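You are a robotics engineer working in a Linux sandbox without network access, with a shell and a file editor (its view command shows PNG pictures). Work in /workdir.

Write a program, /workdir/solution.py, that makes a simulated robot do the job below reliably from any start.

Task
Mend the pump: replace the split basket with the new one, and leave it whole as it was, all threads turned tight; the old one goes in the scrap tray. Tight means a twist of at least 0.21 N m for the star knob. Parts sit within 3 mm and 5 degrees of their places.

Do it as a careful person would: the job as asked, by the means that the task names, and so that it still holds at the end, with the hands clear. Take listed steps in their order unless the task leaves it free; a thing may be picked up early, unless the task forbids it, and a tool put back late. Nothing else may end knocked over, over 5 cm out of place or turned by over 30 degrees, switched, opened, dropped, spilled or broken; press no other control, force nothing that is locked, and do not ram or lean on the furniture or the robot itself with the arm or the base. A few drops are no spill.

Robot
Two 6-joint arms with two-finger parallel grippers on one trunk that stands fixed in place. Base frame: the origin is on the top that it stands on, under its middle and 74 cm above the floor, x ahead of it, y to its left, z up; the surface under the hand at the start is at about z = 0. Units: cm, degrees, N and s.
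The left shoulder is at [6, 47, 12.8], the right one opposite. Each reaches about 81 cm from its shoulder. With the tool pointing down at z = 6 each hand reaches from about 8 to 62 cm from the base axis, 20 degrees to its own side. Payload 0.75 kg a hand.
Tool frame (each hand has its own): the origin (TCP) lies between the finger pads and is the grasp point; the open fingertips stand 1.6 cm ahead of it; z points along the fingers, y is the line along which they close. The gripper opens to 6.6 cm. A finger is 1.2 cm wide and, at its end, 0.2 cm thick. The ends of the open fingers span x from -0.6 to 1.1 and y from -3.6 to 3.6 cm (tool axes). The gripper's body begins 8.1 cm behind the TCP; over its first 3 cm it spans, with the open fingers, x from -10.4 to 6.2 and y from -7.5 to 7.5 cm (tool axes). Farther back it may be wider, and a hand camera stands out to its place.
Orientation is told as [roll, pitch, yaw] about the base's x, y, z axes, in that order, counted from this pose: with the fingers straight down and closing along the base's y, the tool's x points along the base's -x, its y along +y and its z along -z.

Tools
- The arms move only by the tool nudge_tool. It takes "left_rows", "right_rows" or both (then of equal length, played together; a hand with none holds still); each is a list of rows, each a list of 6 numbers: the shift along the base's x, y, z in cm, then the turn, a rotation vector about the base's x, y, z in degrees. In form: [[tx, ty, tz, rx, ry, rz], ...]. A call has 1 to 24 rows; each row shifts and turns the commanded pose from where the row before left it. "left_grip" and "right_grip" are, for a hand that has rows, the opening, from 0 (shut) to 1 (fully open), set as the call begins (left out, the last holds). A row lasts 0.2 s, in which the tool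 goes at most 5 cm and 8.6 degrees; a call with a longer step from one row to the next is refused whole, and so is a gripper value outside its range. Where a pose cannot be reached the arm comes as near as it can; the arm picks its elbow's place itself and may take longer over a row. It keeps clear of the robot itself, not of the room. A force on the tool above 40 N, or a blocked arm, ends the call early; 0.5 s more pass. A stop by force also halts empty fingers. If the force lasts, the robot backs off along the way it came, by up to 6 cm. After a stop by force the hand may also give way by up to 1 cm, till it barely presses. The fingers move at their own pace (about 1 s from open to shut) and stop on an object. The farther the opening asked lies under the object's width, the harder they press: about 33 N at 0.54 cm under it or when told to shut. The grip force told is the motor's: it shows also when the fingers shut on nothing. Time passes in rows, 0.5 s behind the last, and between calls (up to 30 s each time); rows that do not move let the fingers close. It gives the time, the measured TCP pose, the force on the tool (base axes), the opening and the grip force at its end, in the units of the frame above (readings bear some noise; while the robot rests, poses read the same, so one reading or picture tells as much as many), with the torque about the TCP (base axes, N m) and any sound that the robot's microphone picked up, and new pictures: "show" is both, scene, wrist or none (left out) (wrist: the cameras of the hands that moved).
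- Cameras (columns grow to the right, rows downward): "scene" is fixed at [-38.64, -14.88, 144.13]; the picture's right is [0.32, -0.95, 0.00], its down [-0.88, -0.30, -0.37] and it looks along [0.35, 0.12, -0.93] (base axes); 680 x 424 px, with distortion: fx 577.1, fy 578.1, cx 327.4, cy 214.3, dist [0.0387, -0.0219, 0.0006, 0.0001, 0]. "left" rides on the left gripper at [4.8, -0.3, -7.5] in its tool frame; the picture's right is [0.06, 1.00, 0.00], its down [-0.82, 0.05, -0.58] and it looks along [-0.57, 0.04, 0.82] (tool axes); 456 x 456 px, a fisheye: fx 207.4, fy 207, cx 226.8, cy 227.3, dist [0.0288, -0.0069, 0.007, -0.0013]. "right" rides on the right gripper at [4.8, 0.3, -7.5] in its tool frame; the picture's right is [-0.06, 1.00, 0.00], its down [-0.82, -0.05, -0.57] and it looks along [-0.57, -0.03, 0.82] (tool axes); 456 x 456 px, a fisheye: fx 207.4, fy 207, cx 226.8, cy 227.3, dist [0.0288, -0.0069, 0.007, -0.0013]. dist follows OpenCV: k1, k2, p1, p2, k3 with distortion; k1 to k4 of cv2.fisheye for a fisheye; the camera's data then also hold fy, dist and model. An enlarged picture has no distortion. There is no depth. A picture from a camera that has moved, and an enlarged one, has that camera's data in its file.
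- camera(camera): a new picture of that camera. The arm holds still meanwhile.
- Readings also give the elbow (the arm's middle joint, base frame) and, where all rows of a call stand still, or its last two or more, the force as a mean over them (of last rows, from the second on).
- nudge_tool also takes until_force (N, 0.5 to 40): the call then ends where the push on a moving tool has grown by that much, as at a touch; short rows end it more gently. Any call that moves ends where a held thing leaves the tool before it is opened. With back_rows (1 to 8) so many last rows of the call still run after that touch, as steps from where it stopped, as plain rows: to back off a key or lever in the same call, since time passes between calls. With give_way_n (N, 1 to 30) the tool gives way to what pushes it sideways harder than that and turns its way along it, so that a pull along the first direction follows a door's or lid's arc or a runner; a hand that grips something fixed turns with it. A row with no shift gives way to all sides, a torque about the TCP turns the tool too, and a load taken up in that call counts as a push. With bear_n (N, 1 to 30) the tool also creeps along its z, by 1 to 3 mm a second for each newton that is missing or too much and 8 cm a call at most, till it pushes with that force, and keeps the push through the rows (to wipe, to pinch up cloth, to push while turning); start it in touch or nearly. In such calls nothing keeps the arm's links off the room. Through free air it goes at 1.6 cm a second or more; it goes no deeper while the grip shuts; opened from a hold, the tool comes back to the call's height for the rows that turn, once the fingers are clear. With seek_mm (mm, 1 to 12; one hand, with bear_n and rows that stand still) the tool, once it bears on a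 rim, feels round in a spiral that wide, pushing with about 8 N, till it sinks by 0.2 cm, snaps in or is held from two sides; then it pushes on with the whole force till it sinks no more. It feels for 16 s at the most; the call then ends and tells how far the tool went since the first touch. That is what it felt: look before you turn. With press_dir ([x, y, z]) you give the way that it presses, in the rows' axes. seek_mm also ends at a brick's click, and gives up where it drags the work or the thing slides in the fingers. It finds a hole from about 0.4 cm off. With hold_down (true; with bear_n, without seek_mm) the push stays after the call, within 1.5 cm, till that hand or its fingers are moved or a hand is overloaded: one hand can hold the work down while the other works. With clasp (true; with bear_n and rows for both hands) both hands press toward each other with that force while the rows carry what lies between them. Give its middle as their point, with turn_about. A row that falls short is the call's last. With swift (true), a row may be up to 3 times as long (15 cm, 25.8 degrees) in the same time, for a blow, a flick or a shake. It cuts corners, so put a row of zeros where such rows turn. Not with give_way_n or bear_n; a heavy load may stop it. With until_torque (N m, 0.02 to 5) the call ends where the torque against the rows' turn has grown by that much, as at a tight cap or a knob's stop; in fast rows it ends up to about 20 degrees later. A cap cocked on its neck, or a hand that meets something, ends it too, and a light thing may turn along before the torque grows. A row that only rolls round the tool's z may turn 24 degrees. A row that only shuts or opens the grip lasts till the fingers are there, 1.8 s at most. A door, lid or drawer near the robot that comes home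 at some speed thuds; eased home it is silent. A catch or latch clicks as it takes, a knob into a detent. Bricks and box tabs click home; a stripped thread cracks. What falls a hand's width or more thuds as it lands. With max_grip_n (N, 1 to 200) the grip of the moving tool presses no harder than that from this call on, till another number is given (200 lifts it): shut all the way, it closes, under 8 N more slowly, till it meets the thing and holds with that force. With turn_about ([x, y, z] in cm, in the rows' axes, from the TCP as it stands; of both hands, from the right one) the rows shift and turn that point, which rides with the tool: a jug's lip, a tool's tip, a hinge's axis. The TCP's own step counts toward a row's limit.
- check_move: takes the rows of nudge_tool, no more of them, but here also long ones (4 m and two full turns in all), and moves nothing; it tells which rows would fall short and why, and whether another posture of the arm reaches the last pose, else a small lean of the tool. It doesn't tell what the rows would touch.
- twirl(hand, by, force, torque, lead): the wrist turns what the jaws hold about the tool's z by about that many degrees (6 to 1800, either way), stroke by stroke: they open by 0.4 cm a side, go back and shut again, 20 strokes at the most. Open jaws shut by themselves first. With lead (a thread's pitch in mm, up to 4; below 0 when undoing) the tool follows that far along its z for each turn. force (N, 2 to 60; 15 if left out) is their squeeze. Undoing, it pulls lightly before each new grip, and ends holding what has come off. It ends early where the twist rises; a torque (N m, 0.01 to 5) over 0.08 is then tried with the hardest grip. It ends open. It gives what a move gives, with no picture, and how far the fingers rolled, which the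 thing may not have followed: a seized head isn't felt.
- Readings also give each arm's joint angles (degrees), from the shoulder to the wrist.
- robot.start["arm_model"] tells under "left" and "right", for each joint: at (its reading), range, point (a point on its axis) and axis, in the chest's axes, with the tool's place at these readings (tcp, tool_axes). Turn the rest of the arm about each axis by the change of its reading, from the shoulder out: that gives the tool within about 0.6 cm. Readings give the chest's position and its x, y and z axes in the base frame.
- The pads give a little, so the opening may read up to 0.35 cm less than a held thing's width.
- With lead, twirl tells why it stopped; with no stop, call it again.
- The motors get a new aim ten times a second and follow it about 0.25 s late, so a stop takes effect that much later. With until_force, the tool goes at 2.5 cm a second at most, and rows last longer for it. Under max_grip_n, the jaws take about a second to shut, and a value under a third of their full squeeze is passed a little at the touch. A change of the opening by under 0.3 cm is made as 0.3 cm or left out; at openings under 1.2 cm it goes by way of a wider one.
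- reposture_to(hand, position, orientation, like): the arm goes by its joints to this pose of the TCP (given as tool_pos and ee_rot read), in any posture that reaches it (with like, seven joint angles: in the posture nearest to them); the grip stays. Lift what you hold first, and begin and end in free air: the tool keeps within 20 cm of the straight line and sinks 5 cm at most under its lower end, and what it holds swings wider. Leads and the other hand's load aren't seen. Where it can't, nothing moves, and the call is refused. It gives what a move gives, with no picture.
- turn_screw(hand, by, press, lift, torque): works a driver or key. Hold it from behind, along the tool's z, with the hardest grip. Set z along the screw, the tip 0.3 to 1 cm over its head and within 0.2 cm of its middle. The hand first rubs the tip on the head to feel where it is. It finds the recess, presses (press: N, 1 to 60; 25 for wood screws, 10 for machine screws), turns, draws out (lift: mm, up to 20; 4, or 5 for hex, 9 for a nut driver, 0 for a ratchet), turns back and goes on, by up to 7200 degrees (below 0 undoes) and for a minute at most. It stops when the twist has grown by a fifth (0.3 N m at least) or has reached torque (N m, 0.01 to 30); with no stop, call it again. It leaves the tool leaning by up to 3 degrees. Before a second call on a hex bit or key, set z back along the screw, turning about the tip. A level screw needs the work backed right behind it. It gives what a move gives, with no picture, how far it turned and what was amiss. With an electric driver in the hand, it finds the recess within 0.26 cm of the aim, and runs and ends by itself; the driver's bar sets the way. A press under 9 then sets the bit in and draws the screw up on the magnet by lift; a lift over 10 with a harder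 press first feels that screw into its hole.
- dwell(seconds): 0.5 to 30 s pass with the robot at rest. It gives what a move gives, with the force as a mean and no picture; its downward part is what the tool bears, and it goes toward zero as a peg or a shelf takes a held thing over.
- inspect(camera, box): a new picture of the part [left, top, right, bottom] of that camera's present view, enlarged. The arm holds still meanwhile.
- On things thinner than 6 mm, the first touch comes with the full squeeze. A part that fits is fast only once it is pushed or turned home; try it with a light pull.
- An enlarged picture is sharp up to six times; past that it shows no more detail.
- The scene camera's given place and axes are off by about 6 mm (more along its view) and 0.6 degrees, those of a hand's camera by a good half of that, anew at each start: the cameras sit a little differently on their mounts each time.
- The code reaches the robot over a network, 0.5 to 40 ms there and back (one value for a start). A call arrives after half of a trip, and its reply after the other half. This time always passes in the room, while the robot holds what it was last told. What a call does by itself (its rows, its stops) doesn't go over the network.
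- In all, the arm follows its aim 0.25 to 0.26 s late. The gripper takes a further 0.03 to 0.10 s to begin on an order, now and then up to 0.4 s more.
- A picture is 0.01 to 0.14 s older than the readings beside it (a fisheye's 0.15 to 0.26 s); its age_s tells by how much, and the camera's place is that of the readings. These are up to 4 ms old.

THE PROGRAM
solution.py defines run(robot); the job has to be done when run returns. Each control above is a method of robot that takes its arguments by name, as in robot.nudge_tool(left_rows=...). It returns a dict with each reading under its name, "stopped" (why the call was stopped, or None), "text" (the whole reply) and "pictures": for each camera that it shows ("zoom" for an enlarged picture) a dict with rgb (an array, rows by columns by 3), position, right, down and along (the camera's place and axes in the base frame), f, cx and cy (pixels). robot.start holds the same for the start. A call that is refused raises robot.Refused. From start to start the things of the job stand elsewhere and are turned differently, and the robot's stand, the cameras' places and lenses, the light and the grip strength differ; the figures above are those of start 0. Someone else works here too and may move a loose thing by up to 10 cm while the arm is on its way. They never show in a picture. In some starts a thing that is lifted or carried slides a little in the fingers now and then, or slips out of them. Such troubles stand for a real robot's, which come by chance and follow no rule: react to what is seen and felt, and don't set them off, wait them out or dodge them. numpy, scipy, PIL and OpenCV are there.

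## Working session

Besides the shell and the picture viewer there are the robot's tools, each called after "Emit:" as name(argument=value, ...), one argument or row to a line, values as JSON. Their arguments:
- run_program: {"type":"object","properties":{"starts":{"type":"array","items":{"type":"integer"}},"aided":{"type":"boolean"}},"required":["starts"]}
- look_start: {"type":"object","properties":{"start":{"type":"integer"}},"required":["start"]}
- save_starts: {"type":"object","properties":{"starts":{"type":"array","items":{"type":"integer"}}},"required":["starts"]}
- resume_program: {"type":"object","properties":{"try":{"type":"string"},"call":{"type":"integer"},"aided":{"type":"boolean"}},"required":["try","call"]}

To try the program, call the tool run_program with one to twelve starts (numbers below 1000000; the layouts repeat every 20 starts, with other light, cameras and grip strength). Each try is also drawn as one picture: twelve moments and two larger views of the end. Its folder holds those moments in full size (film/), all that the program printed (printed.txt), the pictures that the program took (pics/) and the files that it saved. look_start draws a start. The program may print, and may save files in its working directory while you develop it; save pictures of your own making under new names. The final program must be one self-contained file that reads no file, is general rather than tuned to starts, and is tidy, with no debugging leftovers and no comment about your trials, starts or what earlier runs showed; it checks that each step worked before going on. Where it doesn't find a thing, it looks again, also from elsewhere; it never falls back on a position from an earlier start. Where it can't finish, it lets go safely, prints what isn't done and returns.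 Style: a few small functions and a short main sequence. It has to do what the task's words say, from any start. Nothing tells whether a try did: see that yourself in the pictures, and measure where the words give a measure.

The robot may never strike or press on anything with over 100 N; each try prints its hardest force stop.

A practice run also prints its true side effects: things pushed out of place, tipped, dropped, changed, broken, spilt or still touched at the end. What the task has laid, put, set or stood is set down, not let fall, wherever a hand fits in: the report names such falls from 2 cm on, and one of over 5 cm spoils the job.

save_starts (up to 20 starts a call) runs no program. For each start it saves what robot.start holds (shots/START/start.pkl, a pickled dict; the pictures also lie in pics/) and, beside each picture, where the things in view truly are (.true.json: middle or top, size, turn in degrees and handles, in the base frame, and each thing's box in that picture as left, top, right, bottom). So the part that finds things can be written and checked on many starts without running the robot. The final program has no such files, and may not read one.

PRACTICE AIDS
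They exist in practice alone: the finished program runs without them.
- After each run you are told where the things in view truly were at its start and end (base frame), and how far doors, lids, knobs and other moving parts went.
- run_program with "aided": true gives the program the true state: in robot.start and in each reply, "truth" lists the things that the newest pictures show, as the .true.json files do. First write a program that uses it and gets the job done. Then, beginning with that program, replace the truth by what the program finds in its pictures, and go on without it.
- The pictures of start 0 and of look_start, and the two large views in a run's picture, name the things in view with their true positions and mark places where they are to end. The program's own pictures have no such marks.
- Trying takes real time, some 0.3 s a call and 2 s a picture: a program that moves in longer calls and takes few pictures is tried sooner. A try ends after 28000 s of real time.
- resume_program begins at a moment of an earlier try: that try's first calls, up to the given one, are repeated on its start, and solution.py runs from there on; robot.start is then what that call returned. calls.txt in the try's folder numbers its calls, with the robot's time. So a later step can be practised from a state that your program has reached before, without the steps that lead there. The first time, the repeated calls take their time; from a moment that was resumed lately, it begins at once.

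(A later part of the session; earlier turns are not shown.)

View /workdir/pics/mont0.png

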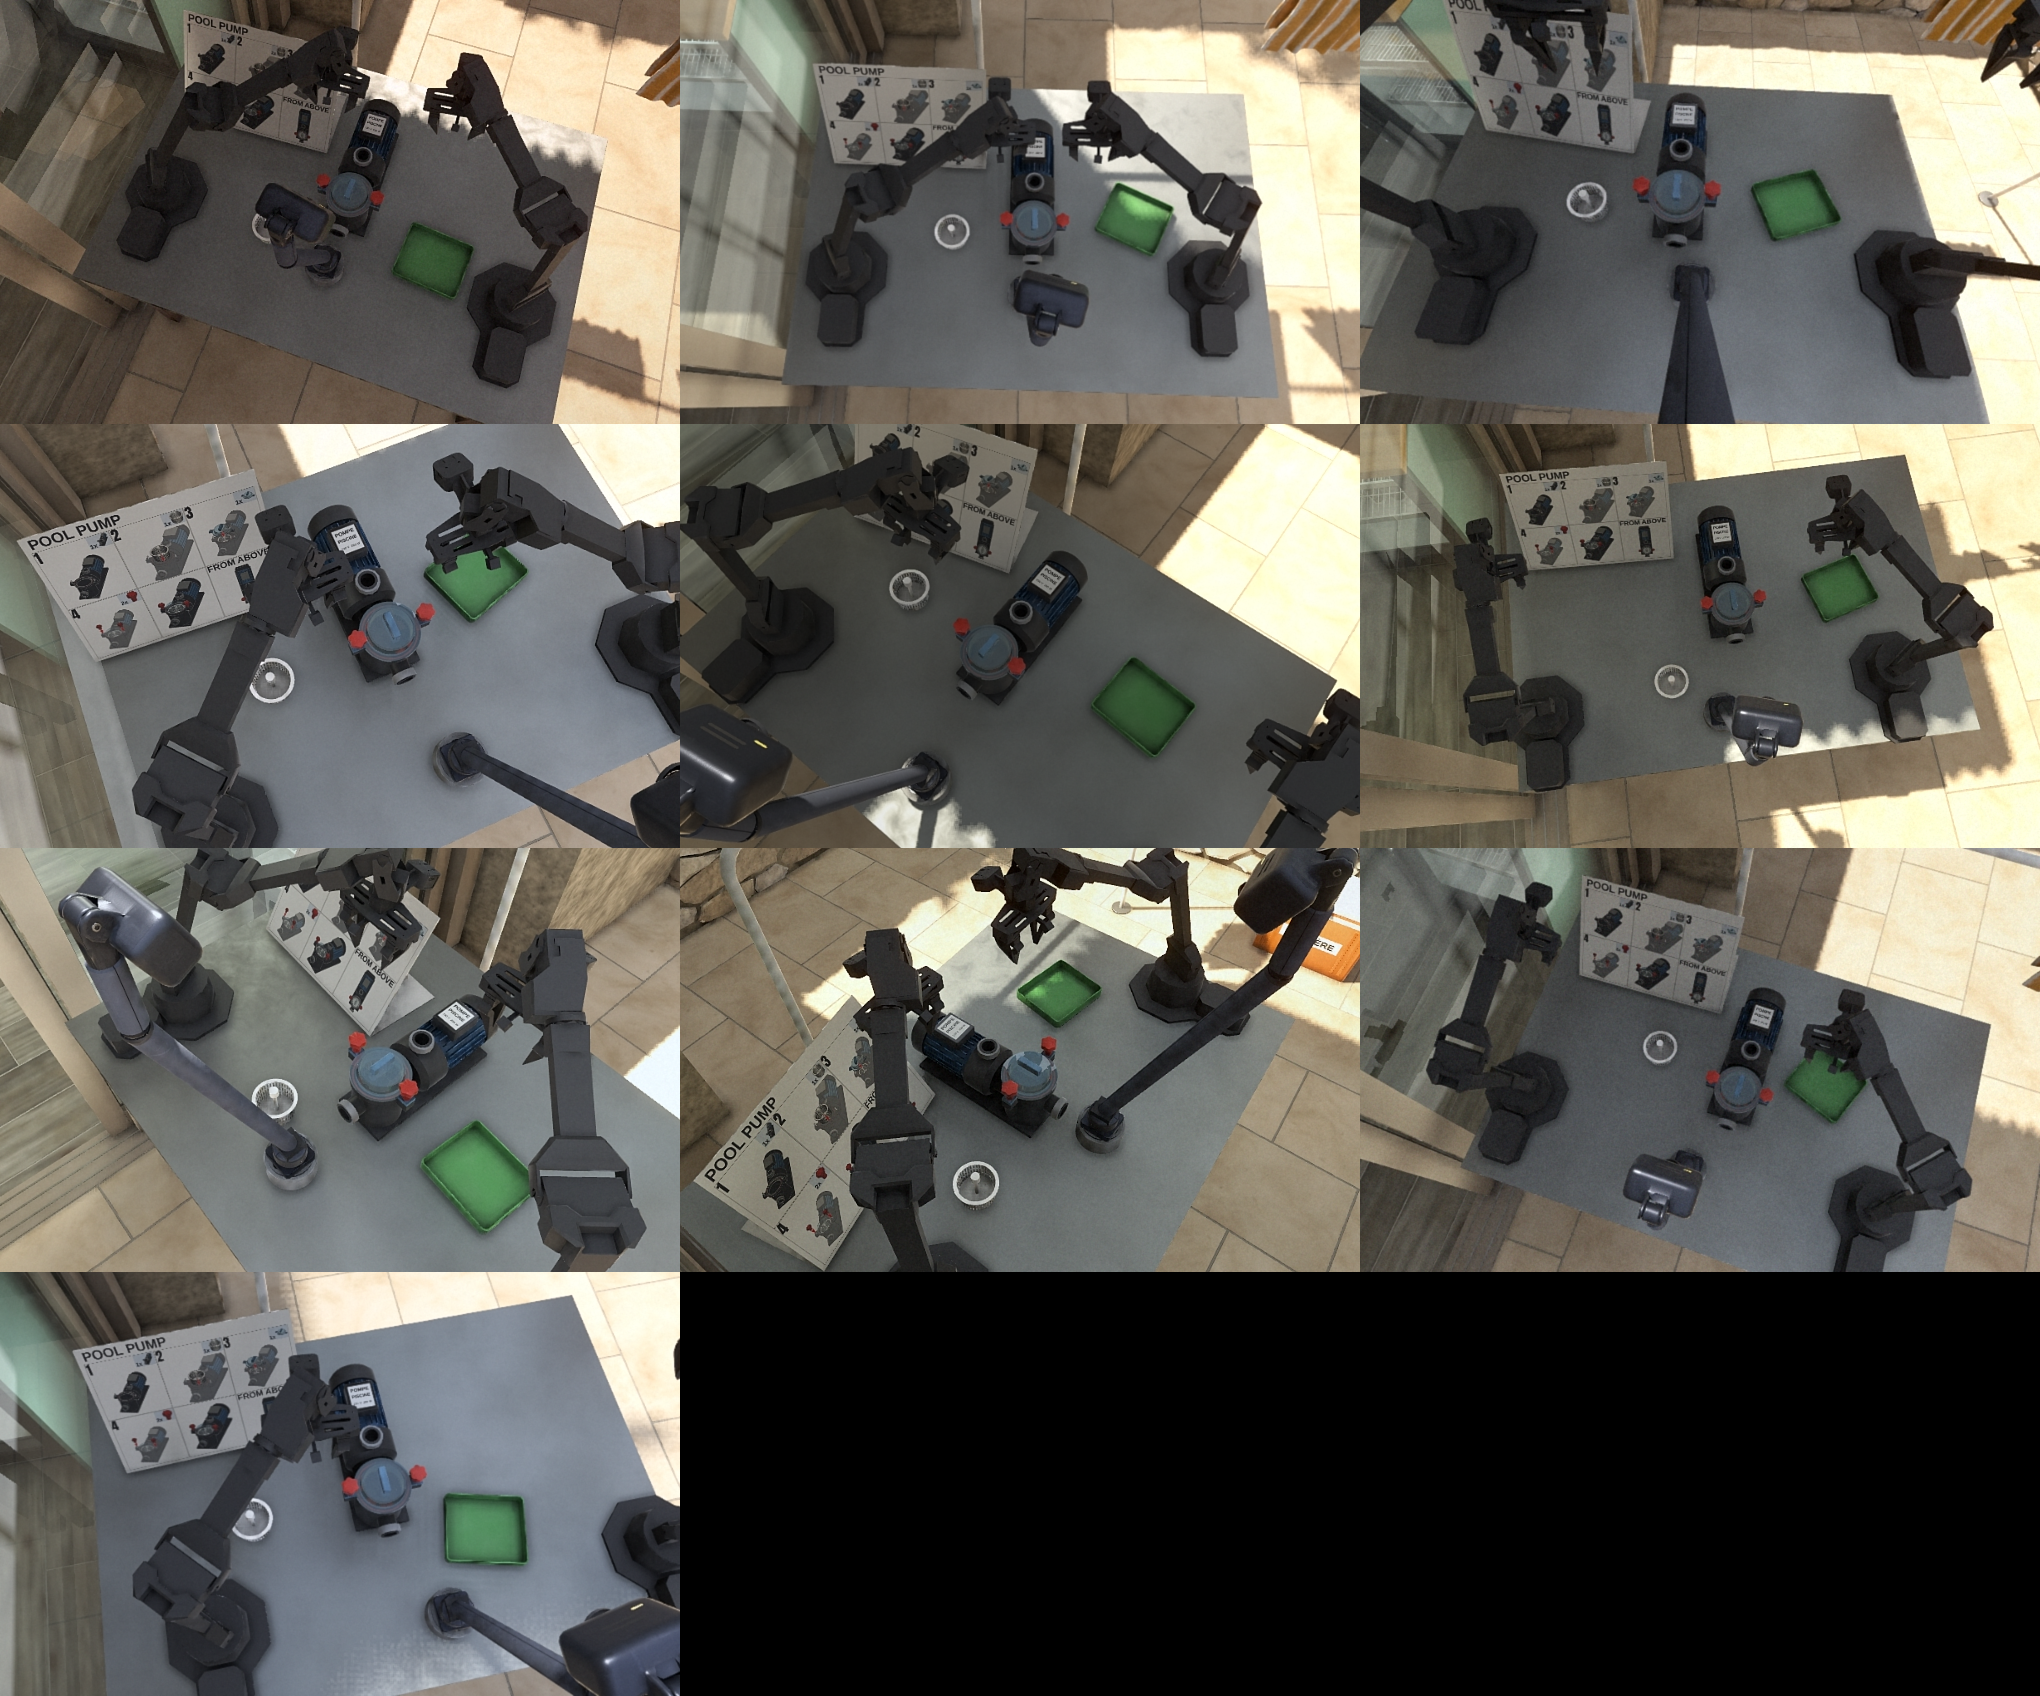

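View /workdir/pics/mont1.png

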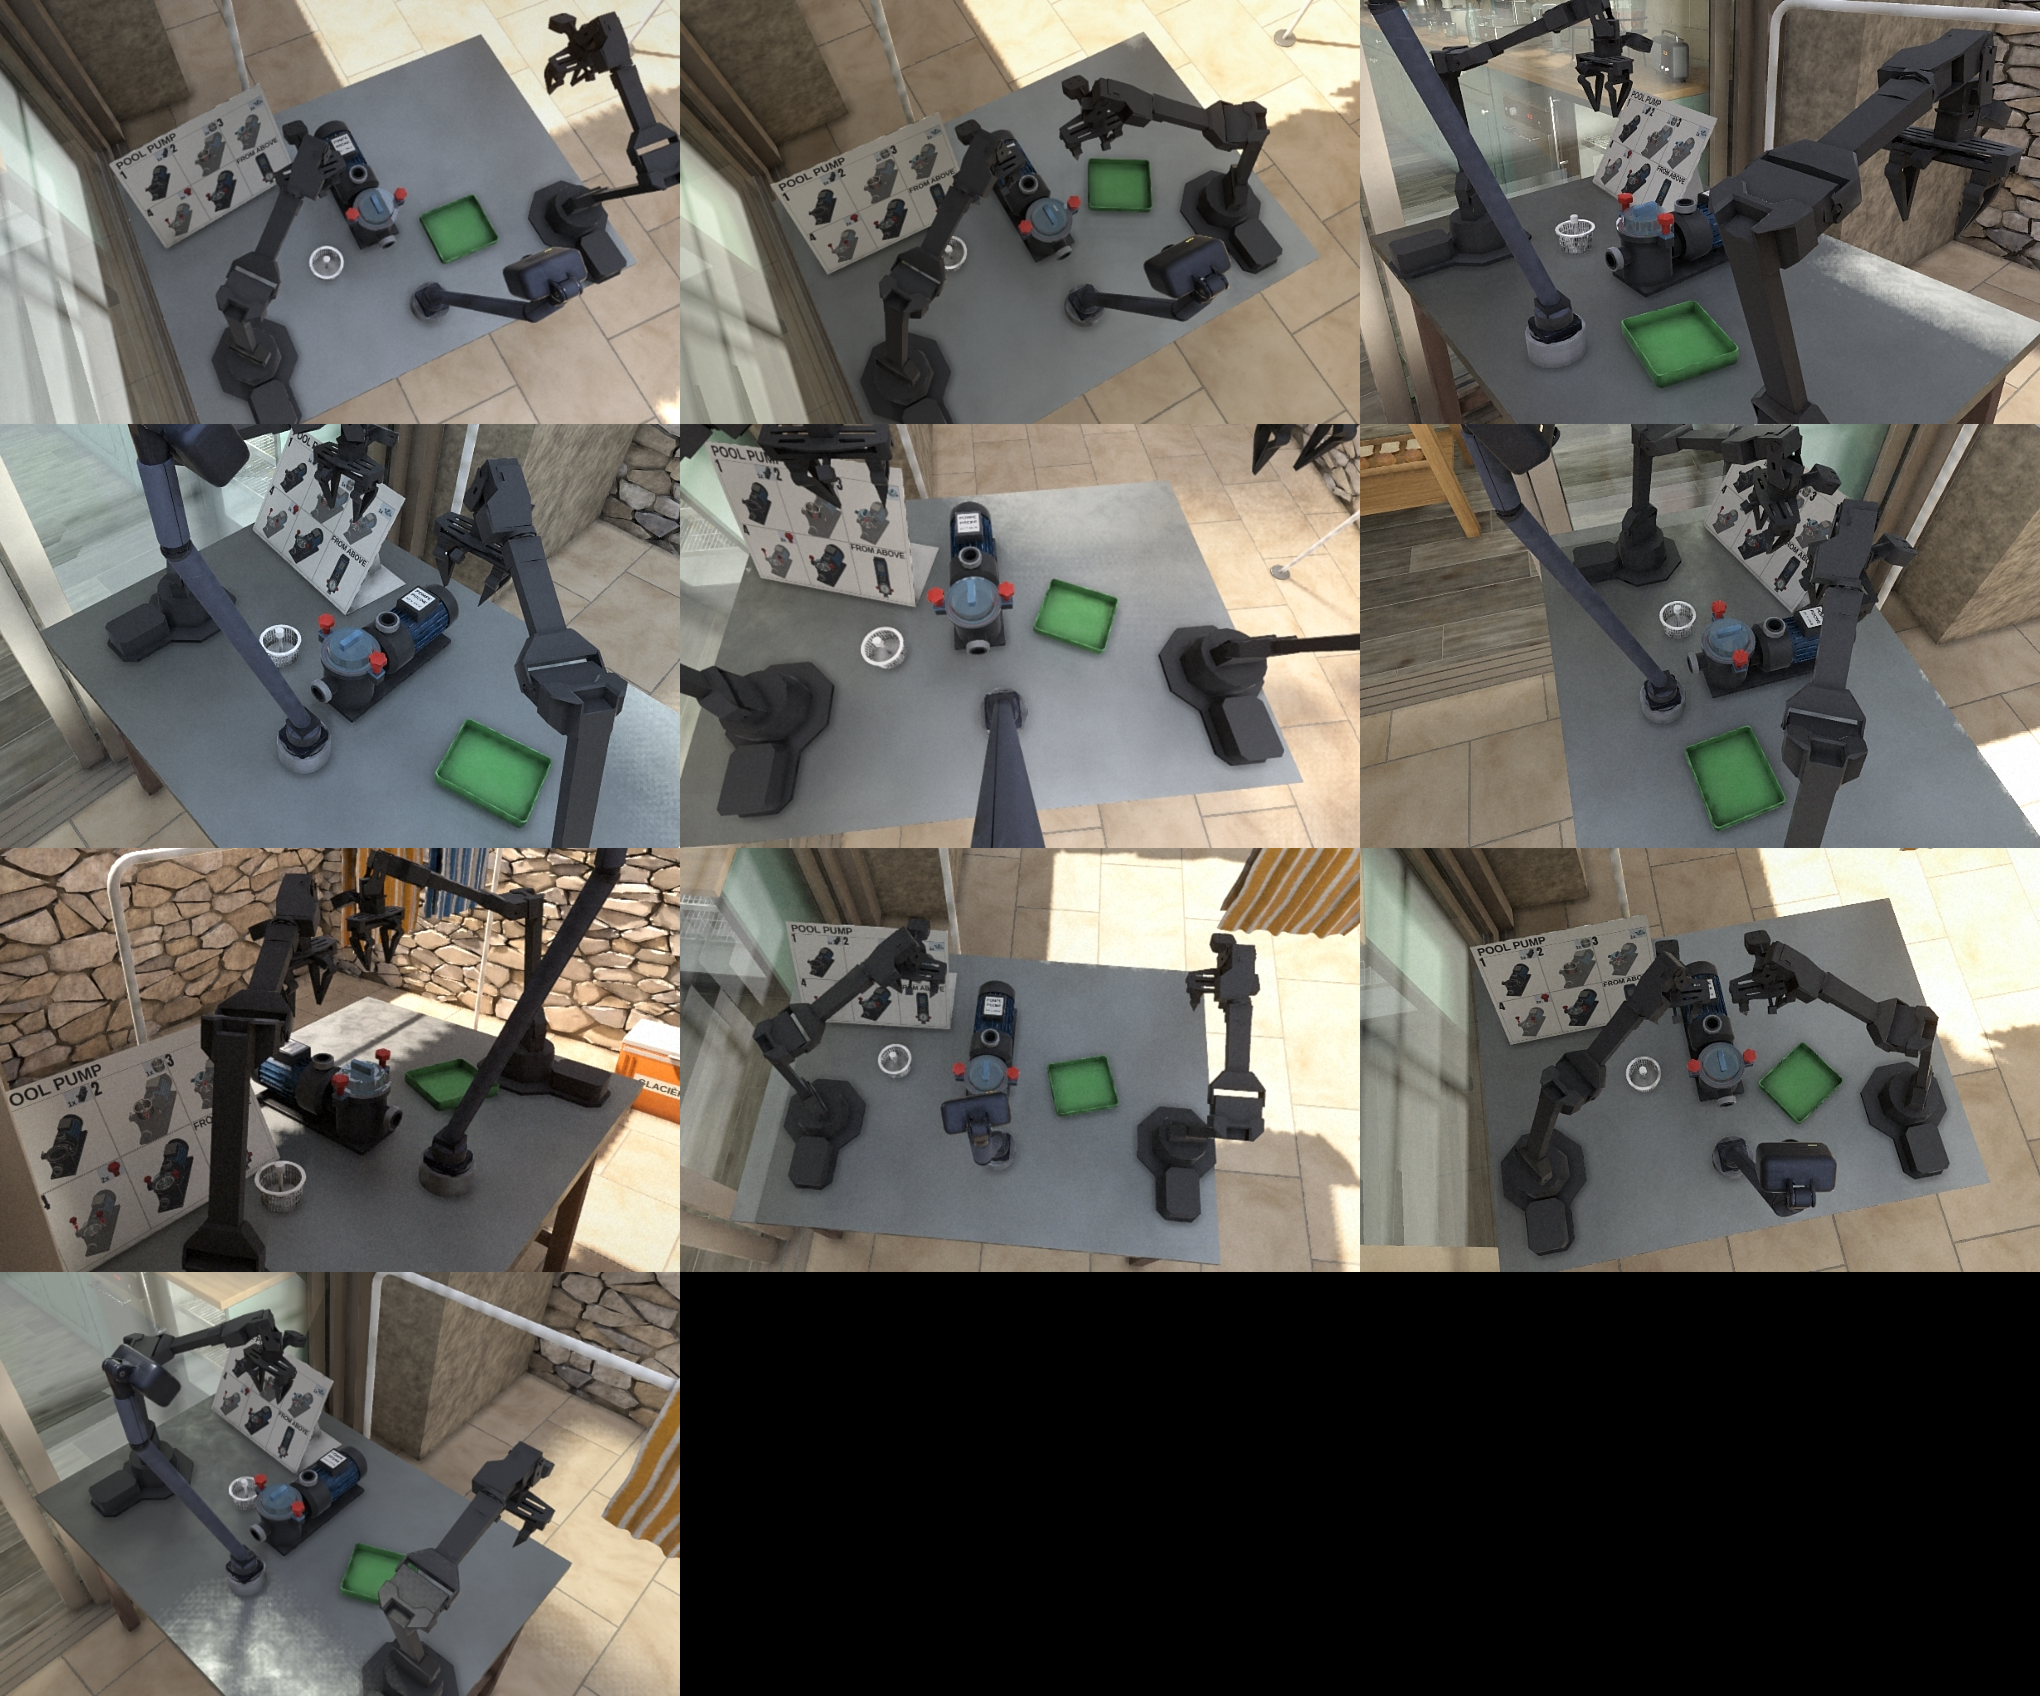

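```bash
cd /workdir; cat > solution.py <<'EOF'
import numpy as np
from PIL import Image
def run(robot):
    tr = robot.start.get("truth")
    print(type(tr)); print(tr)
    things = tr["things"] if isinstance(tr, dict) and "things" in tr else tr
    import json
    r = robot.camera(camera="scene")
    print(r.keys()); print(r.get("truth"))
    t = r["truth"]
    if isinstance(t, dict) and "scene" in t: t = t["scene"]
    if isinstance(t, dict) and "things" in t: t = t["things"]
    for th in t:
        if th["name"] in ("strainer lid","new basket","pool pump leaflet","pool pump") and "box" in th:
            b = th["box"]
            b = [max(0,b[0]-8),max(0,b[1]-8),min(679,b[2]+8),min(423,b[3]+8)]
            z = robot.inspect(camera="scene", box=b)
            print(th["name"], b, {k:(v if k!='rgb' else v.shape) for k,v in z["pictures"]["zoom"].items()})
EOF
```

```text
(no output)
```

Emit:
run_program(
  starts=[12,14,8],
  aided=true,
)

```text
start 12: the program ran to its end; ended at 0 s after 1 calls; force stops 0; side effects: none; picture: runs/003_start12/film.png
truly, at the start (base frame, cm): new basket middle [22.1, 31.5, 4.0], turned 135.0 degrees; strainer lid middle [26.0, 9.0, 14.4], turned -90.0 degrees; star knob middle [26.0, 15.8, 15.1], turned -90.0 degrees; star knob middle [26.0, 2.2, 15.1], turned -90.0 degrees; poolpump scrap top [16.1, -13.3, 0.4], turned -104.0 degrees; pool pump middle [36.4, 9.0, 7.3], turned -90.0 degrees; pool pump leaflet middle [53.9, 42.7, 13.3], turned -97.0 degrees
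truly, at the end (base frame, cm): new basket middle [22.1, 31.5, 4.0], turned 135.0 degrees; strainer lid middle [26.0, 9.0, 14.4], turned -90.0 degrees; star knob middle [26.0, 15.8, 15.1], turned -90.0 degrees; star knob middle [26.0, 2.2, 15.1], turned -90.0 degrees; poolpump scrap top [16.1, -13.3, 0.4], turned -104.0 degrees; pool pump middle [36.4, 9.0, 7.3], turned -90.0 degrees; pool pump leaflet middle [53.9, 42.7, 13.3], turned -97.0 degrees
<class 'list'>
[{'name': 'new basket', 'centre': [22.1, 31.5, 4.0], 'size': [8.8, 8.8, 8.0], 'yaw': 135.0, 'tilt': 0, 'foot_top_z': [0.0, 8.0]}, {'name': 'strainer lid', 'centre': [26.0, 9.0, 14.4], 'size': [16.0, 11.4, 5.2], 'yaw': -90.0, 'tilt': 0, 'foot_top_z': [11.8, 17.0]}, {'name': 'star knob', 'centre': [26.0, 15.8, 15.1], 'size': [2.9, 3.4, 3.6], 'yaw': -90.0, 'tilt': 0, 'foot_top_z': [13.3, 16.9]}, {'name': 'star knob', 'centre': [26.0, 2.2, 15.1], 'size': [2.9, 3.4, 3.6], 'yaw': -90.0, 'tilt': 0, 'foot_top_z': [13.3, 16.9]}, {'name': 'poolpump scrap', 'top': [16.1, -13.3, 0.4], 'size': [16.4, 14.4], 'yaw': -104.0}, {'name': 'pool pump', 'centre': [36.4, 9.0, 7.3], 'size': [16.0, 38.4, 14.6], 'yaw': -90.0, 'tilt': 0, 'foot_top_z': [0.0, 14.6]}, {'name': 'pool pump leaflet', 'centre': [53.9, 42.7, 13.3], 'size': [42.0, 19.3, 26.5], 'yaw': -97.0, 'tilt': 0, 'foot_top_z': [0.0, 26.5]}]
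dict_keys(['stopped', 'text', 'taken', 'truth', 'pictures'])
[{'name': 'new basket', 'centre': [22.1, 31.5, 4.0], 'size': [8.8, 8.8, 8.0], 'yaw': 135.0, 'tilt': 0, 'foot_top_z': [0.0, 8.0]}, {'name': 'strainer lid', 'centre': [26.0, 9.0, 14.4], 'size': [16.0, 11.4, 5.2], 'yaw': -90.0, 'tilt': 0, 'foot_top_z': [11.8, 17.0]}, {'name': 'star knob', 'centre': [26.0, 15.8, 15.1], 'size': [2.9, 3.4, 3.6], 'yaw': -90.0, 'tilt': 0, 'foot_top_z': [13.3, 16.9]}, {'name': 'star knob', 'centre': [26.0, 2.2, 15.1], 'size': [2.9, 3.4, 3.6], 'yaw': -90.0, 'tilt': 0, 'foot_top_z': [13.3, 16.9]}, {'name': 'poolpump scrap', 'top': [16.1, -13.3, 0.4], 'size': [16.4, 14.4], 'yaw': -104.0}, {'name': 'pool pump', 'centre': [36.4, 9.0, 7.3], 'size': [16.0, 38.4, 14.6], 'yaw': -90.0, 'tilt': 0, 'foot_top_z': [0.0, 14.6]}, {'name': 'pool pump leaflet', 'centre': [53.9, 42.7, 13.3], 'size': [42.0, 19.3, 26.5], 'yaw': -97.0, 'tilt': 0, 'foot_top_z': [0.0, 26.5]}]

start 14: the program ran to its end; ended at 0 s after 1 calls; force stops 0; side effects: none; picture: runs/003_start14/film.png
truly, at the start (base frame, cm): new basket middle [16.7, 25.0, 4.0], turned -103.0 degrees; strainer lid middle [21.0, 4.0, 14.4], turned -90.0 degrees; star knob middle [21.0, 10.8, 15.1], turned -90.0 degrees; star knob middle [21.0, -2.8, 15.1], turned -90.0 degrees; poolpump scrap top [21.7, -19.5, 0.4], turned -116.0 degrees; pool pump middle [31.4, 4.0, 7.3], turned -90.0 degrees; pool pump leaflet middle [43.8, 36.5, 13.3], turned -108.0 degrees; scrap tray middle [21.7, -19.5, 1.4], turned -116.0 degrees
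truly, at the end (base frame, cm): new basket middle [16.7, 25.0, 4.0], turned -103.0 degrees; strainer lid middle [21.0, 4.0, 14.4], turned -90.0 degrees; star knob middle [21.0, 10.8, 15.1], turned -90.0 degrees; star knob middle [21.0, -2.8, 15.1], turned -90.0 degrees; poolpump scrap top [21.7, -19.5, 0.4], turned -116.0 degrees; pool pump middle [31.4, 4.0, 7.3], turned -90.0 degrees; pool pump leaflet middle [43.8, 36.5, 13.3], turned -108.0 degrees; scrap tray middle [21.7, -19.5, 1.4], turned -116.0 degrees
<class 'list'>
[{'name': 'new basket', 'centre': [16.7, 25.0, 4.0], 'size': [8.8, 8.8, 8.0], 'yaw': -103.0, 'tilt': 0, 'foot_top_z': [0.0, 8.0]}, {'name': 'strainer lid', 'centre': [21.0, 4.0, 14.4], 'size': [16.0, 11.4, 5.2], 'yaw': -90.0, 'tilt': 0, 'foot_top_z': [11.8, 17.0]}, {'name': 'star knob', 'centre': [21.0, 10.8, 15.1], 'size': [2.9, 3.4, 3.6], 'yaw': -90.0, 'tilt': 0, 'foot_top_z': [13.3, 16.9]}, {'name': 'star knob', 'centre': [21.0, -2.8, 15.1], 'size': [2.9, 3.4, 3.6], 'yaw': -90.0, 'tilt': 0, 'foot_top_z': [13.3, 16.9]}, {'name': 'poolpump scrap', 'top': [21.7, -19.5, 0.4], 'size': [16.4, 14.4], 'yaw': -116.0}, {'name': 'pool pump', 'centre': [31.4, 4.0, 7.3], 'size': [16.0, 38.4, 14.6], 'yaw': -90.0, 'tilt': 0, 'foot_top_z': [0.0, 14.6]}, {'name': 'pool pump leaflet', 'centre': [43.8, 36.5, 13.3], 'size': [42.0, 19.3, 26.5], 'yaw': -108.0, 'tilt': 0, 'foot_top_z': [0.0, 26.5]}, {'name': 'scrap tray', 'centre': [21.7, -19.5, 1.4], 'size': [17.0, 15.0, 2.8], 'yaw': -116.0, 'tilt': 0, 'foot_top_z': [0.0, 2.8]}]
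dict_keys(['stopped', 'text', 'taken', 'truth', 'pictures'])
[{'name': 'new basket', 'centre': [16.7, 25.0, 4.0], 'size': [8.8, 8.8, 8.0], 'yaw': -103.0, 'tilt': 0, 'foot_top_z': [0.0, 8.0]}, {'name': 'strainer lid', 'centre': [21.0, 4.0, 14.4], 'size': [16.0, 11.4, 5.2], 'yaw': -90.0, 'tilt': 0, 'foot_top_z': [11.8, 17.0]}, {'name': 'star knob', 'centre': [21.0, 10.8, 15.1], 'size': [2.9, 3.4, 3.6], 'yaw': -90.0, 'tilt': 0, 'foot_top_z': [13.3, 16.9]}, {'name': 'star knob', 'centre': [21.0, -2.8, 15.1], 'size': [2.9, 3.4, 3.6], 'yaw': -90.0, 'tilt': 0, 'foot_top_z': [13.3, 16.9]}, {'name': 'poolpump scrap', 'top': [21.7, -19.5, 0.4], 'size': [16.4, 14.4], 'yaw': -116.0}, {'name': 'pool pump', 'centre': [31.4, 4.0, 7.3], 'size': [16.0, 38.4, 14.6], 'yaw': -90.0, 'tilt': 0, 'foot_top_z': [0.0, 14.6]}, {'name': 'pool pump leaflet', 'centre': [43.8, 36.5, 13.3], 'size': [42.0, 19.3, 26.5], 'yaw': -108.0, 'tilt': 0, 'foot_top_z': [0.0, 26.5]}, {'name': 'scrap tray', 'centre': [21.7, -19.5, 1.4], 'size': [17.0, 15.0, 2.8], 'yaw': -116.0, 'tilt': 0, 'foot_top_z': [0.0, 2.8]}]

start 8: the program ran to its end; ended at 0 s after 1 calls; force stops 0; side effects: none; picture: runs/003_start8/film.png
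truly, at the start (base frame, cm): new basket middle [27.8, 17.1, 4.0], turned 2.0 degrees; strainer lid middle [21.0, -6.0, 14.4], turned -90.0 degrees; star knob middle [21.0, 0.8, 15.1], turned -90.0 degrees; star knob middle [21.0, -12.8, 15.1], turned -90.0 degrees; poolpump scrap top [33.6, -27.5, 0.4], turned -112.0 degrees; garden sliding door middle [46.7, 71.3, 39.4], slid to 125.0 (shut 0.0, open 125.0); pool pump middle [31.4, -6.0, 7.3], turned -90.0 degrees; scrap tray middle [33.6, -27.5, 1.4], turned -112.0 degrees; pool pump leaflet middle [52.7, 26.4, 13.3], turned -87.0 degrees
truly, at the end (base frame, cm): new basket middle [27.8, 17.1, 4.0], turned 2.0 degrees; strainer lid middle [21.0, -6.0, 14.4], turned -90.0 degrees; star knob middle [21.0, 0.8, 15.1], turned -90.0 degrees; star knob middle [21.0, -12.8, 15.1], turned -90.0 degrees; poolpump scrap top [33.6, -27.5, 0.4], turned -112.0 degrees; garden sliding door middle [46.7, 71.3, 39.4], slid to 125.0 (shut 0.0, open 125.0); pool pump middle [31.4, -6.0, 7.3], turned -90.0 degrees; scrap tray middle [33.6, -27.5, 1.4], turned -112.0 degrees; pool pump leaflet middle [52.7, 26.4, 13.3], turned -87.0 degrees
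truly, parts that move: garden sliding door slides from 0 (shut) to 1250 (open) mm: 1250 at the start, 1250 to 1250 on the way, 1250 at the end
<class 'list'>
[{'name': 'new basket', 'centre': [27.8, 17.1, 4.0], 'size': [8.8, 8.8, 8.0], 'yaw': 2.0, 'tilt': 0, 'foot_top_z': [0.0, 8.0]}, {'name': 'strainer lid', 'centre': [21.0, -6.0, 14.4], 'size': [16.0, 11.4, 5.2], 'yaw': -90.0, 'tilt': 0, 'foot_top_z': [11.8, 17.0]}, {'name': 'star knob', 'centre': [21.0, 0.8, 15.1], 'size': [2.9, 3.4, 3.6], 'yaw': -90.0, 'tilt': 0, 'foot_top_z': [13.3, 16.9]}, {'name': 'star knob', 'centre': [21.0, -12.8, 15.1], 'size': [2.9, 3.4, 3.6], 'yaw': -90.0, 'tilt': 0, 'foot_top_z': [13.3, 16.9]}, {'name': 'poolpump scrap', 'top': [33.6, -27.5, 0.4], 'size': [16.4, 14.4], 'yaw': -112.0}, {'name': 'garden sliding door', 'centre': [46.7, 71.3, 39.4], 'handles': [[-19.5, 77.1, 29.0]], 'moves': 'slides', 'axis': [1.0, 0.0, 0.0], 'now': 125.0, 'shut_open': [0.0, 125.0]}, {'name': 'pool pump', 'centre': [31.4, -6.0, 7.3], 'size': [16.0, 38.4, 14.6], 'yaw': -90.0, 'tilt': 0, 'foot_top_z': [0.0, 14.6]}, {'name': 'scrap tray', 'centre': [33.6, -27.5, 1.4], 'size': [17.0, 15.0, 2.8], 'yaw': -112.0, 'tilt': 0, 'foot_top_z': [0.0, 2.8]}, {'name': 'pool pump leaflet', 'centre': [52.7, 26.4, 13.3], 'size': [42.0, 19.3, 26.5], 'yaw': -87.0, 'tilt': 0, 'foot_top_z': [0.0, 26.5]}]
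dict_keys(['stopped', 'text', 'taken', 'truth', 'pictures'])
[{'name': 'new basket', 'centre': [27.8, 17.1, 4.0], 'size': [8.8, 8.8, 8.0], 'yaw': 2.0, 'tilt': 0, 'foot_top_z': [0.0, 8.0]}, {'name': 'strainer lid', 'centre': [21.0, -6.0, 14.4], 'size': [16.0, 11.4, 5.2], 'yaw': -90.0, 'tilt': 0, 'foot_top_z': [11.8, 17.0]}, {'name': 'star knob', 'centre': [21.0, 0.8, 15.1], 'size': [2.9, 3.4, 3.6], 'yaw': -90.0, 'tilt': 0, 'foot_top_z': [13.3, 16.9]}, {'name': 'star knob', 'centre': [21.0, -12.8, 15.1], 'size': [2.9, 3.4, 3.6], 'yaw': -90.0, 'tilt': 0, 'foot_top_z': [13.3, 16.9]}, {'name': 'poolpump scrap', 'top': [33.6, -27.5, 0.4], 'size': [16.4, 14.4], 'yaw': -112.0}, {'name': 'garden sliding door', 'centre': [46.7, 71.3, 39.4], 'handles': [[-19.5, 77.1, 29.0]], 'moves': 'slides', 'axis': [1.0, 0.0, 0.0], 'now': 125.0, 'shut_open': [0.0, 125.0]}, {'name': 'pool pump', 'centre': [31.4, -6.0, 7.3], 'size': [16.0, 38.4, 14.6], 'yaw': -90.0, 'tilt': 0, 'foot_top_z': [0.0, 14.6]}, {'name': 'scrap tray', 'centre': [33.6, -27.5, 1.4], 'size': [17.0, 15.0, 2.8], 'yaw': -112.0, 'tilt': 0, 'foot_top_z': [0.0, 2.8]}, {'name': 'pool pump leaflet', 'centre': [52.7, 26.4, 13.3], 'size': [42.0, 19.3, 26.5], 'yaw': -87.0, 'tilt': 0, 'foot_top_z': [0.0, 26.5]}]
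```

```bash
cd /workdir; cat > solution.py <<'EOF'
import numpy as np
def proj(p, P):
    d = np.array(P) - p["position"]
    x, y, z = d @ p["right"], d @ p["down"], d @ p["along"]
    return p["cx"] + p["f"]*x/z, p["cy"] + p["f"]*y/z, z
def run(robot):
    p = robot.start["pictures"]["scene"]
    for th in robot.start["truth"]:
        R = {"strainer lid":10,"new basket":6.5,"pool pump leaflet":24,"star knob":5}.get(th["name"])
        if R:
            u,v,z = proj(p, th["centre"]); h = p["f"]*R/z
            b = [int(max(0,u-h)),int(max(0,v-h)),int(min(679,u+h)),int(min(423,v+h))]
            z = robot.inspect(camera="scene", box=b)
            print(th["name"], b, z["pictures"]["zoom"]["rgb"].shape, z["pictures"]["zoom"]["f"])
    print(z["text"]); print({k:(v if k!='rgb' else v.shape) for k,v in z["pictures"]["zoom"].items()})
EOF
```

```text
(no output)
```

Emit:
run_program(
  starts=[12,8],
  aided=true,
)

```text
start 12: the program ran to its end; ended at 0 s after 5 calls; force stops 0; side effects: none; picture: runs/004_start12/film.png
truly, at the start (base frame, cm): new basket middle [22.1, 31.5, 4.0], turned 135.0 degrees; strainer lid middle [26.0, 9.0, 14.4], turned -90.0 degrees; star knob middle [26.0, 15.8, 15.1], turned -90.0 degrees; star knob middle [26.0, 2.2, 15.1], turned -90.0 degrees; poolpump scrap top [16.1, -13.3, 0.4], turned -104.0 degrees; pool pump middle [36.4, 9.0, 7.3], turned -90.0 degrees; pool pump leaflet middle [53.9, 42.7, 13.3], turned -97.0 degrees
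truly, at the end (base frame, cm): new basket middle [22.1, 31.5, 4.0], turned 135.0 degrees; strainer lid middle [26.0, 9.0, 14.4], turned -90.0 degrees; star knob middle [26.0, 15.8, 15.1], turned -90.0 degrees; star knob middle [26.0, 2.2, 15.1], turned -90.0 degrees; poolpump scrap top [16.1, -13.3, 0.4], turned -104.0 degrees; pool pump middle [36.4, 9.0, 7.3], turned -90.0 degrees; pool pump leaflet middle [53.9, 42.7, 13.3], turned -97.0 degrees
new basket [186, 203, 242, 259] (423, 680, 3) 4374.7
strainer lid [233, 168, 332, 267] (423, 680, 3) 2475.2
star knob [240, 180, 287, 228] (423, 680, 3) 5100.0
star knob [278, 199, 329, 251] (423, 680, 3) 4702.1
pool pump leaflet [205, 65, 381, 242] (423, 680, 3) 1385.7
2.40 times; it has an f, cx and cy of its own
{'position': array([-35.16, -77.68,  63.36]), 'right': array([ 0.7658, -0.643 ,  0.    ]), 'down': array([-0.2667, -0.3176, -0.91  ]), 'along': array([ 0.5851,  0.6969, -0.4147]), 'f': 1385.7, 'cx': 422.3, 'cy': 356.9, 'age_s': 0.071, 'rgb': (423, 680, 3)}

start 8: the program ran to its end; ended at 0 s after 5 calls; force stops 0; side effects: none; picture: runs/004_start8/film.png
truly, at the start (base frame, cm): new basket middle [27.8, 17.1, 4.0], turned 2.0 degrees; strainer lid middle [21.0, -6.0, 14.4], turned -90.0 degrees; star knob middle [21.0, 0.8, 15.1], turned -90.0 degrees; star knob middle [21.0, -12.8, 15.1], turned -90.0 degrees; poolpump scrap top [33.6, -27.5, 0.4], turned -112.0 degrees; garden sliding door middle [46.7, 71.3, 39.4], slid to 125.0 (shut 0.0, open 125.0); pool pump middle [31.4, -6.0, 7.3], turned -90.0 degrees; scrap tray middle [33.6, -27.5, 1.4], turned -112.0 degrees; pool pump leaflet middle [52.7, 26.4, 13.3], turned -87.0 degrees
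truly, at the end (base frame, cm): new basket middle [27.8, 17.1, 4.0], turned 2.0 degrees; strainer lid middle [21.0, -6.0, 14.4], turned -90.0 degrees; star knob middle [21.0, 0.8, 15.1], turned -90.0 degrees; star knob middle [21.0, -12.8, 15.1], turned -90.0 degrees; poolpump scrap top [33.6, -27.5, 0.4], turned -112.0 degrees; garden sliding door middle [46.7, 71.3, 39.4], slid to 125.0 (shut 0.0, open 125.0); pool pump middle [31.4, -6.0, 7.3], turned -90.0 degrees; scrap tray middle [33.6, -27.5, 1.4], turned -112.0 degrees; pool pump leaflet middle [52.7, 26.4, 13.3], turned -87.0 degrees
truly, parts that move: garden sliding door slides from 0 (shut) to 1250 (open) mm: 1250 at the start, 1250 to 1250 on the way, 1250 at the end
new basket [281, 174, 329, 222] (423, 680, 3) 5100.0
strainer lid [342, 197, 424, 279] (423, 680, 3) 2985.7
star knob [336, 208, 377, 249] (423, 680, 3) 5977.6
star knob [389, 225, 431, 267] (423, 680, 3) 5835.8
pool pump leaflet [213, 3, 392, 182] (423, 680, 3) 1373.5
2.38 times; it has an f, cx and cy of its own
{'position': array([-19.07,  -5.54, 150.37]), 'right': array([ 0.3298, -0.9441,  0.    ]), 'down': array([-0.8986, -0.3139, -0.3067]), 'along': array([ 0.2896,  0.1011, -0.9518]), 'f': 1373.5, 'cx': 399.0, 'cy': 499.9, 'age_s': 0.022, 'rgb': (423, 680, 3)}
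```

```bash
cd /workdir; ls runs/004_start12 runs/004_start12/pics; cat runs/004_start12/calls.txt
```

```text
runs/004_start12:
calls.txt
film
film.png
pics
printed.txt
solution.py

runs/004_start12/pics:
000_left.json
000_left.png
000_right.json
000_right.png
000_scene.json
000_scene.png
001_zoom.json
001_zoom.png
002_zoom.json
002_zoom.png
003_zoom.json
003_zoom.png
004_zoom.json
004_zoom.png
005_zoom.json
005_zoom.png
1 0.0 s inspect
2 0.0 s inspect
3 0.1 s inspect
4 0.1 s inspect
5 0.1 s inspect
```

```bash
cd /workdir; cat > mont.py <<'EOF'
import sys
from PIL import Image, ImageDraw
def mont(files, out, cols=2, scale=1.0):
    ims=[Image.open(f).convert('RGB') for f in files]
    ims=[im.resize((int(im.width*scale),int(im.height*scale)),Image.LANCZOS) for im in ims]
    w=max(i.width for i in ims); h=max(i.height for i in ims)
    rows=(len(ims)+cols-1)//cols
    W=Image.new('RGB',(w*cols,h*rows))
    for i,im in enumerate(ims):
        ImageDraw.Draw(im).text((3,3),files[i].split('/')[-1],fill=(255,255,0))
        W.paste(im,((i%cols)*w,(i//cols)*h))
    W.save(out)
if __name__=='__main__':
    mont(sys.argv[4:], sys.argv[1], int(sys.argv[2]), float(sys.argv[3]))
EOF
python3 mont.py pics/m.png 2 1.0 runs/004_start12/pics/00[1245]_zoom.png runs/004_start8/pics/00[1245]_zoom.png
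```

```text
(no output)
```

View /workdir/pics/m.png

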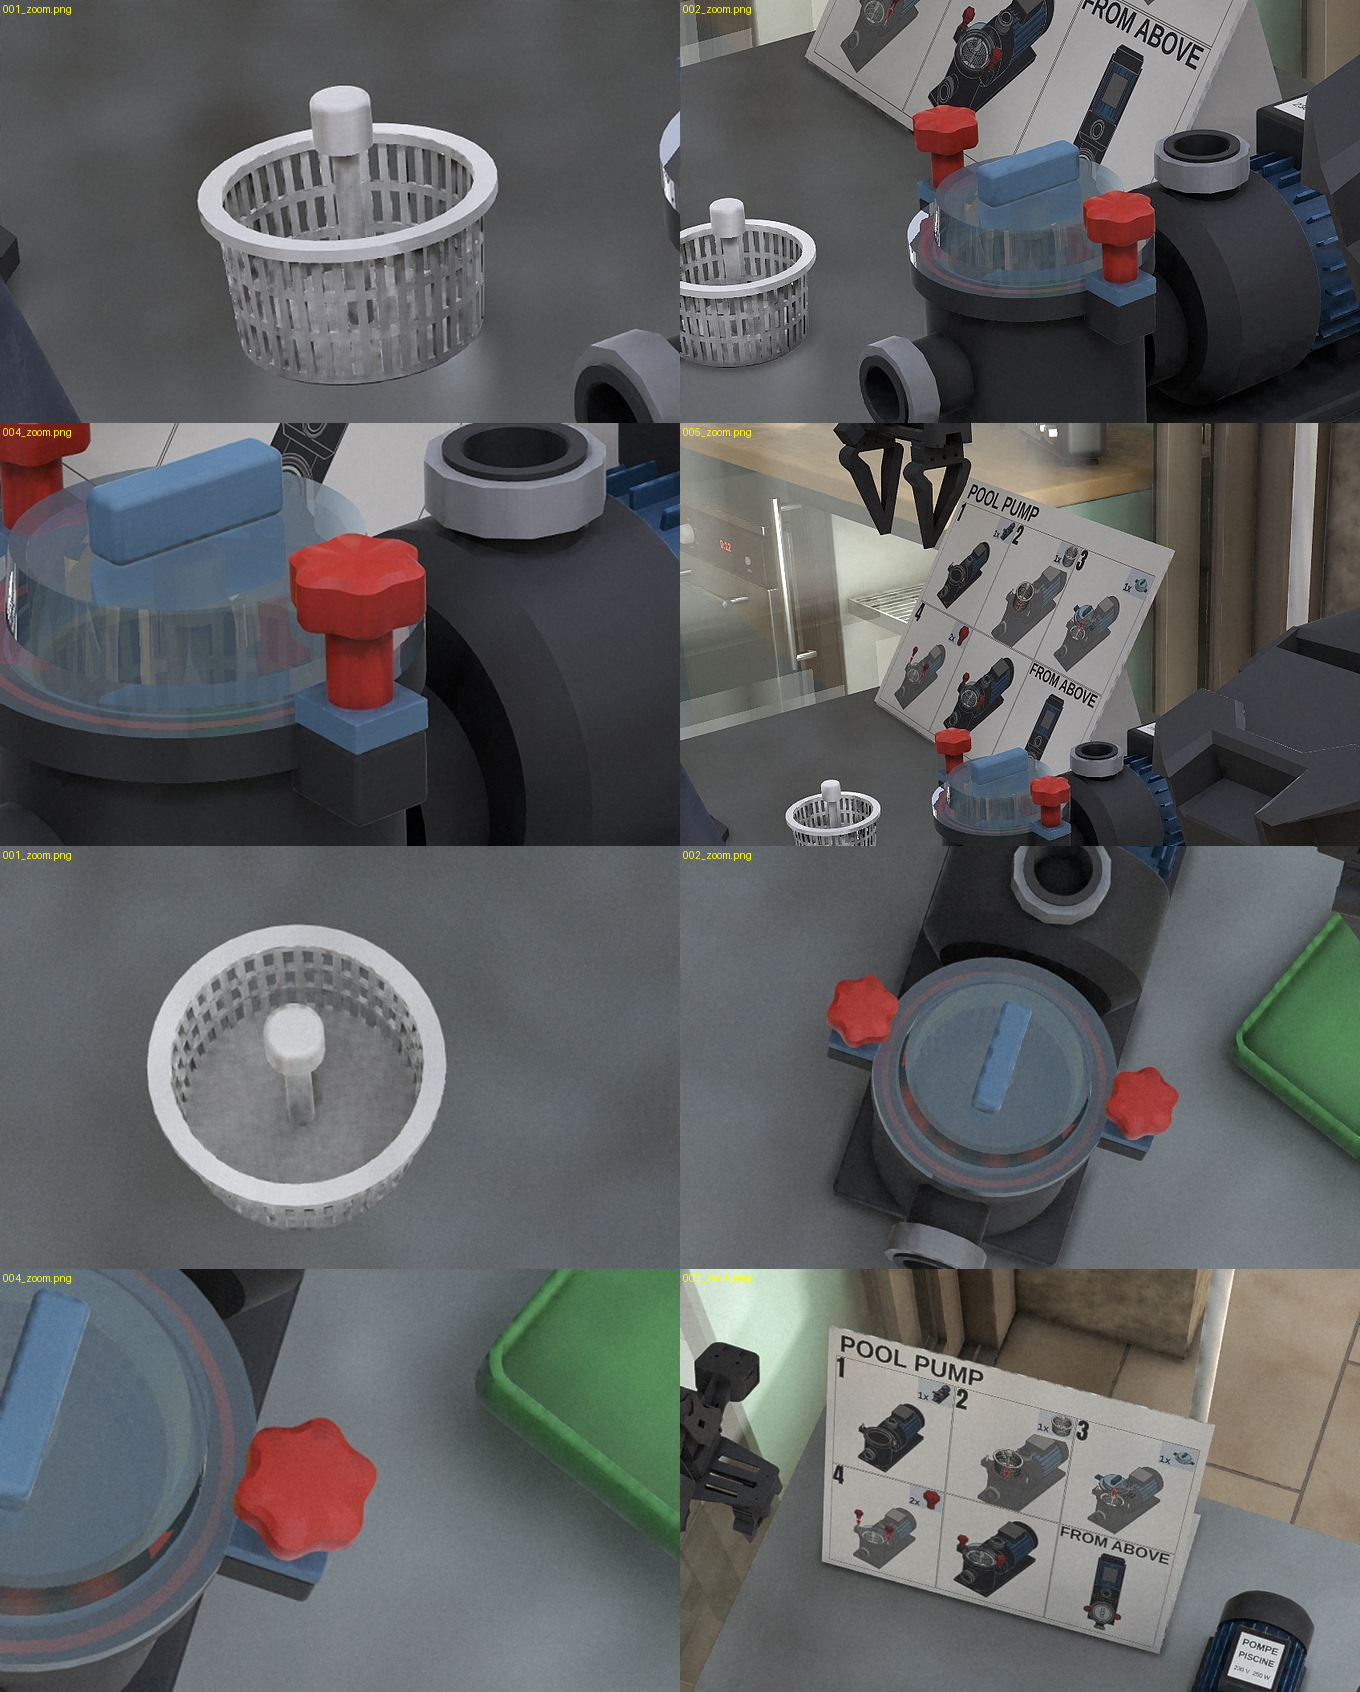

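```bash
cd /workdir; cat > solution.py <<'EOF'
def run(robot):
    for b in ([255,50,305,95],[300,60,350,105],[340,75,385,120],[235,85,285,135],[280,100,330,150],[315,110,365,160]):
        robot.inspect(camera="scene", box=b)
EOF
```

```text
(no output)
```

Emit:
run_program(
  starts=[8],
  aided=true,
)

```text
start 8: the program ran to its end; ended at 0 s after 6 calls; force stops 0; side effects: none; picture: runs/005_start8/film.png
truly, at the start (base frame, cm): new basket middle [27.8, 17.1, 4.0], turned 2.0 degrees; strainer lid middle [21.0, -6.0, 14.4], turned -90.0 degrees; star knob middle [21.0, 0.8, 15.1], turned -90.0 degrees; star knob middle [21.0, -12.8, 15.1], turned -90.0 degrees; poolpump scrap top [33.6, -27.5, 0.4], turned -112.0 degrees; garden sliding door middle [46.7, 71.3, 39.4], slid to 125.0 (shut 0.0, open 125.0); pool pump middle [31.4, -6.0, 7.3], turned -90.0 degrees; scrap tray middle [33.6, -27.5, 1.4], turned -112.0 degrees; pool pump leaflet middle [52.7, 26.4, 13.3], turned -87.0 degrees
truly, at the end (base frame, cm): new basket middle [27.8, 17.1, 4.0], turned 2.0 degrees; strainer lid middle [21.0, -6.0, 14.4], turned -90.0 degrees; star knob middle [21.0, 0.8, 15.1], turned -90.0 degrees; star knob middle [21.0, -12.8, 15.1], turned -90.0 degrees; poolpump scrap top [33.6, -27.5, 0.4], turned -112.0 degrees; garden sliding door middle [46.7, 71.3, 39.4], slid to 125.0 (shut 0.0, open 125.0); pool pump middle [31.4, -6.0, 7.3], turned -90.0 degrees; scrap tray middle [33.6, -27.5, 1.4], turned -112.0 degrees; pool pump leaflet middle [52.7, 26.4, 13.3], turned -87.0 degrees
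truly, parts that move: garden sliding door slides from 0 (shut) to 1250 (open) mm: 1250 at the start, 1250 to 1250 on the way, 1250 at the end
```

```bash
cd /workdir; python3 mont.py pics/m.png 2 1.0 runs/005_start8/pics/00[2345]_zoom.png
```

```text
(no output)
```

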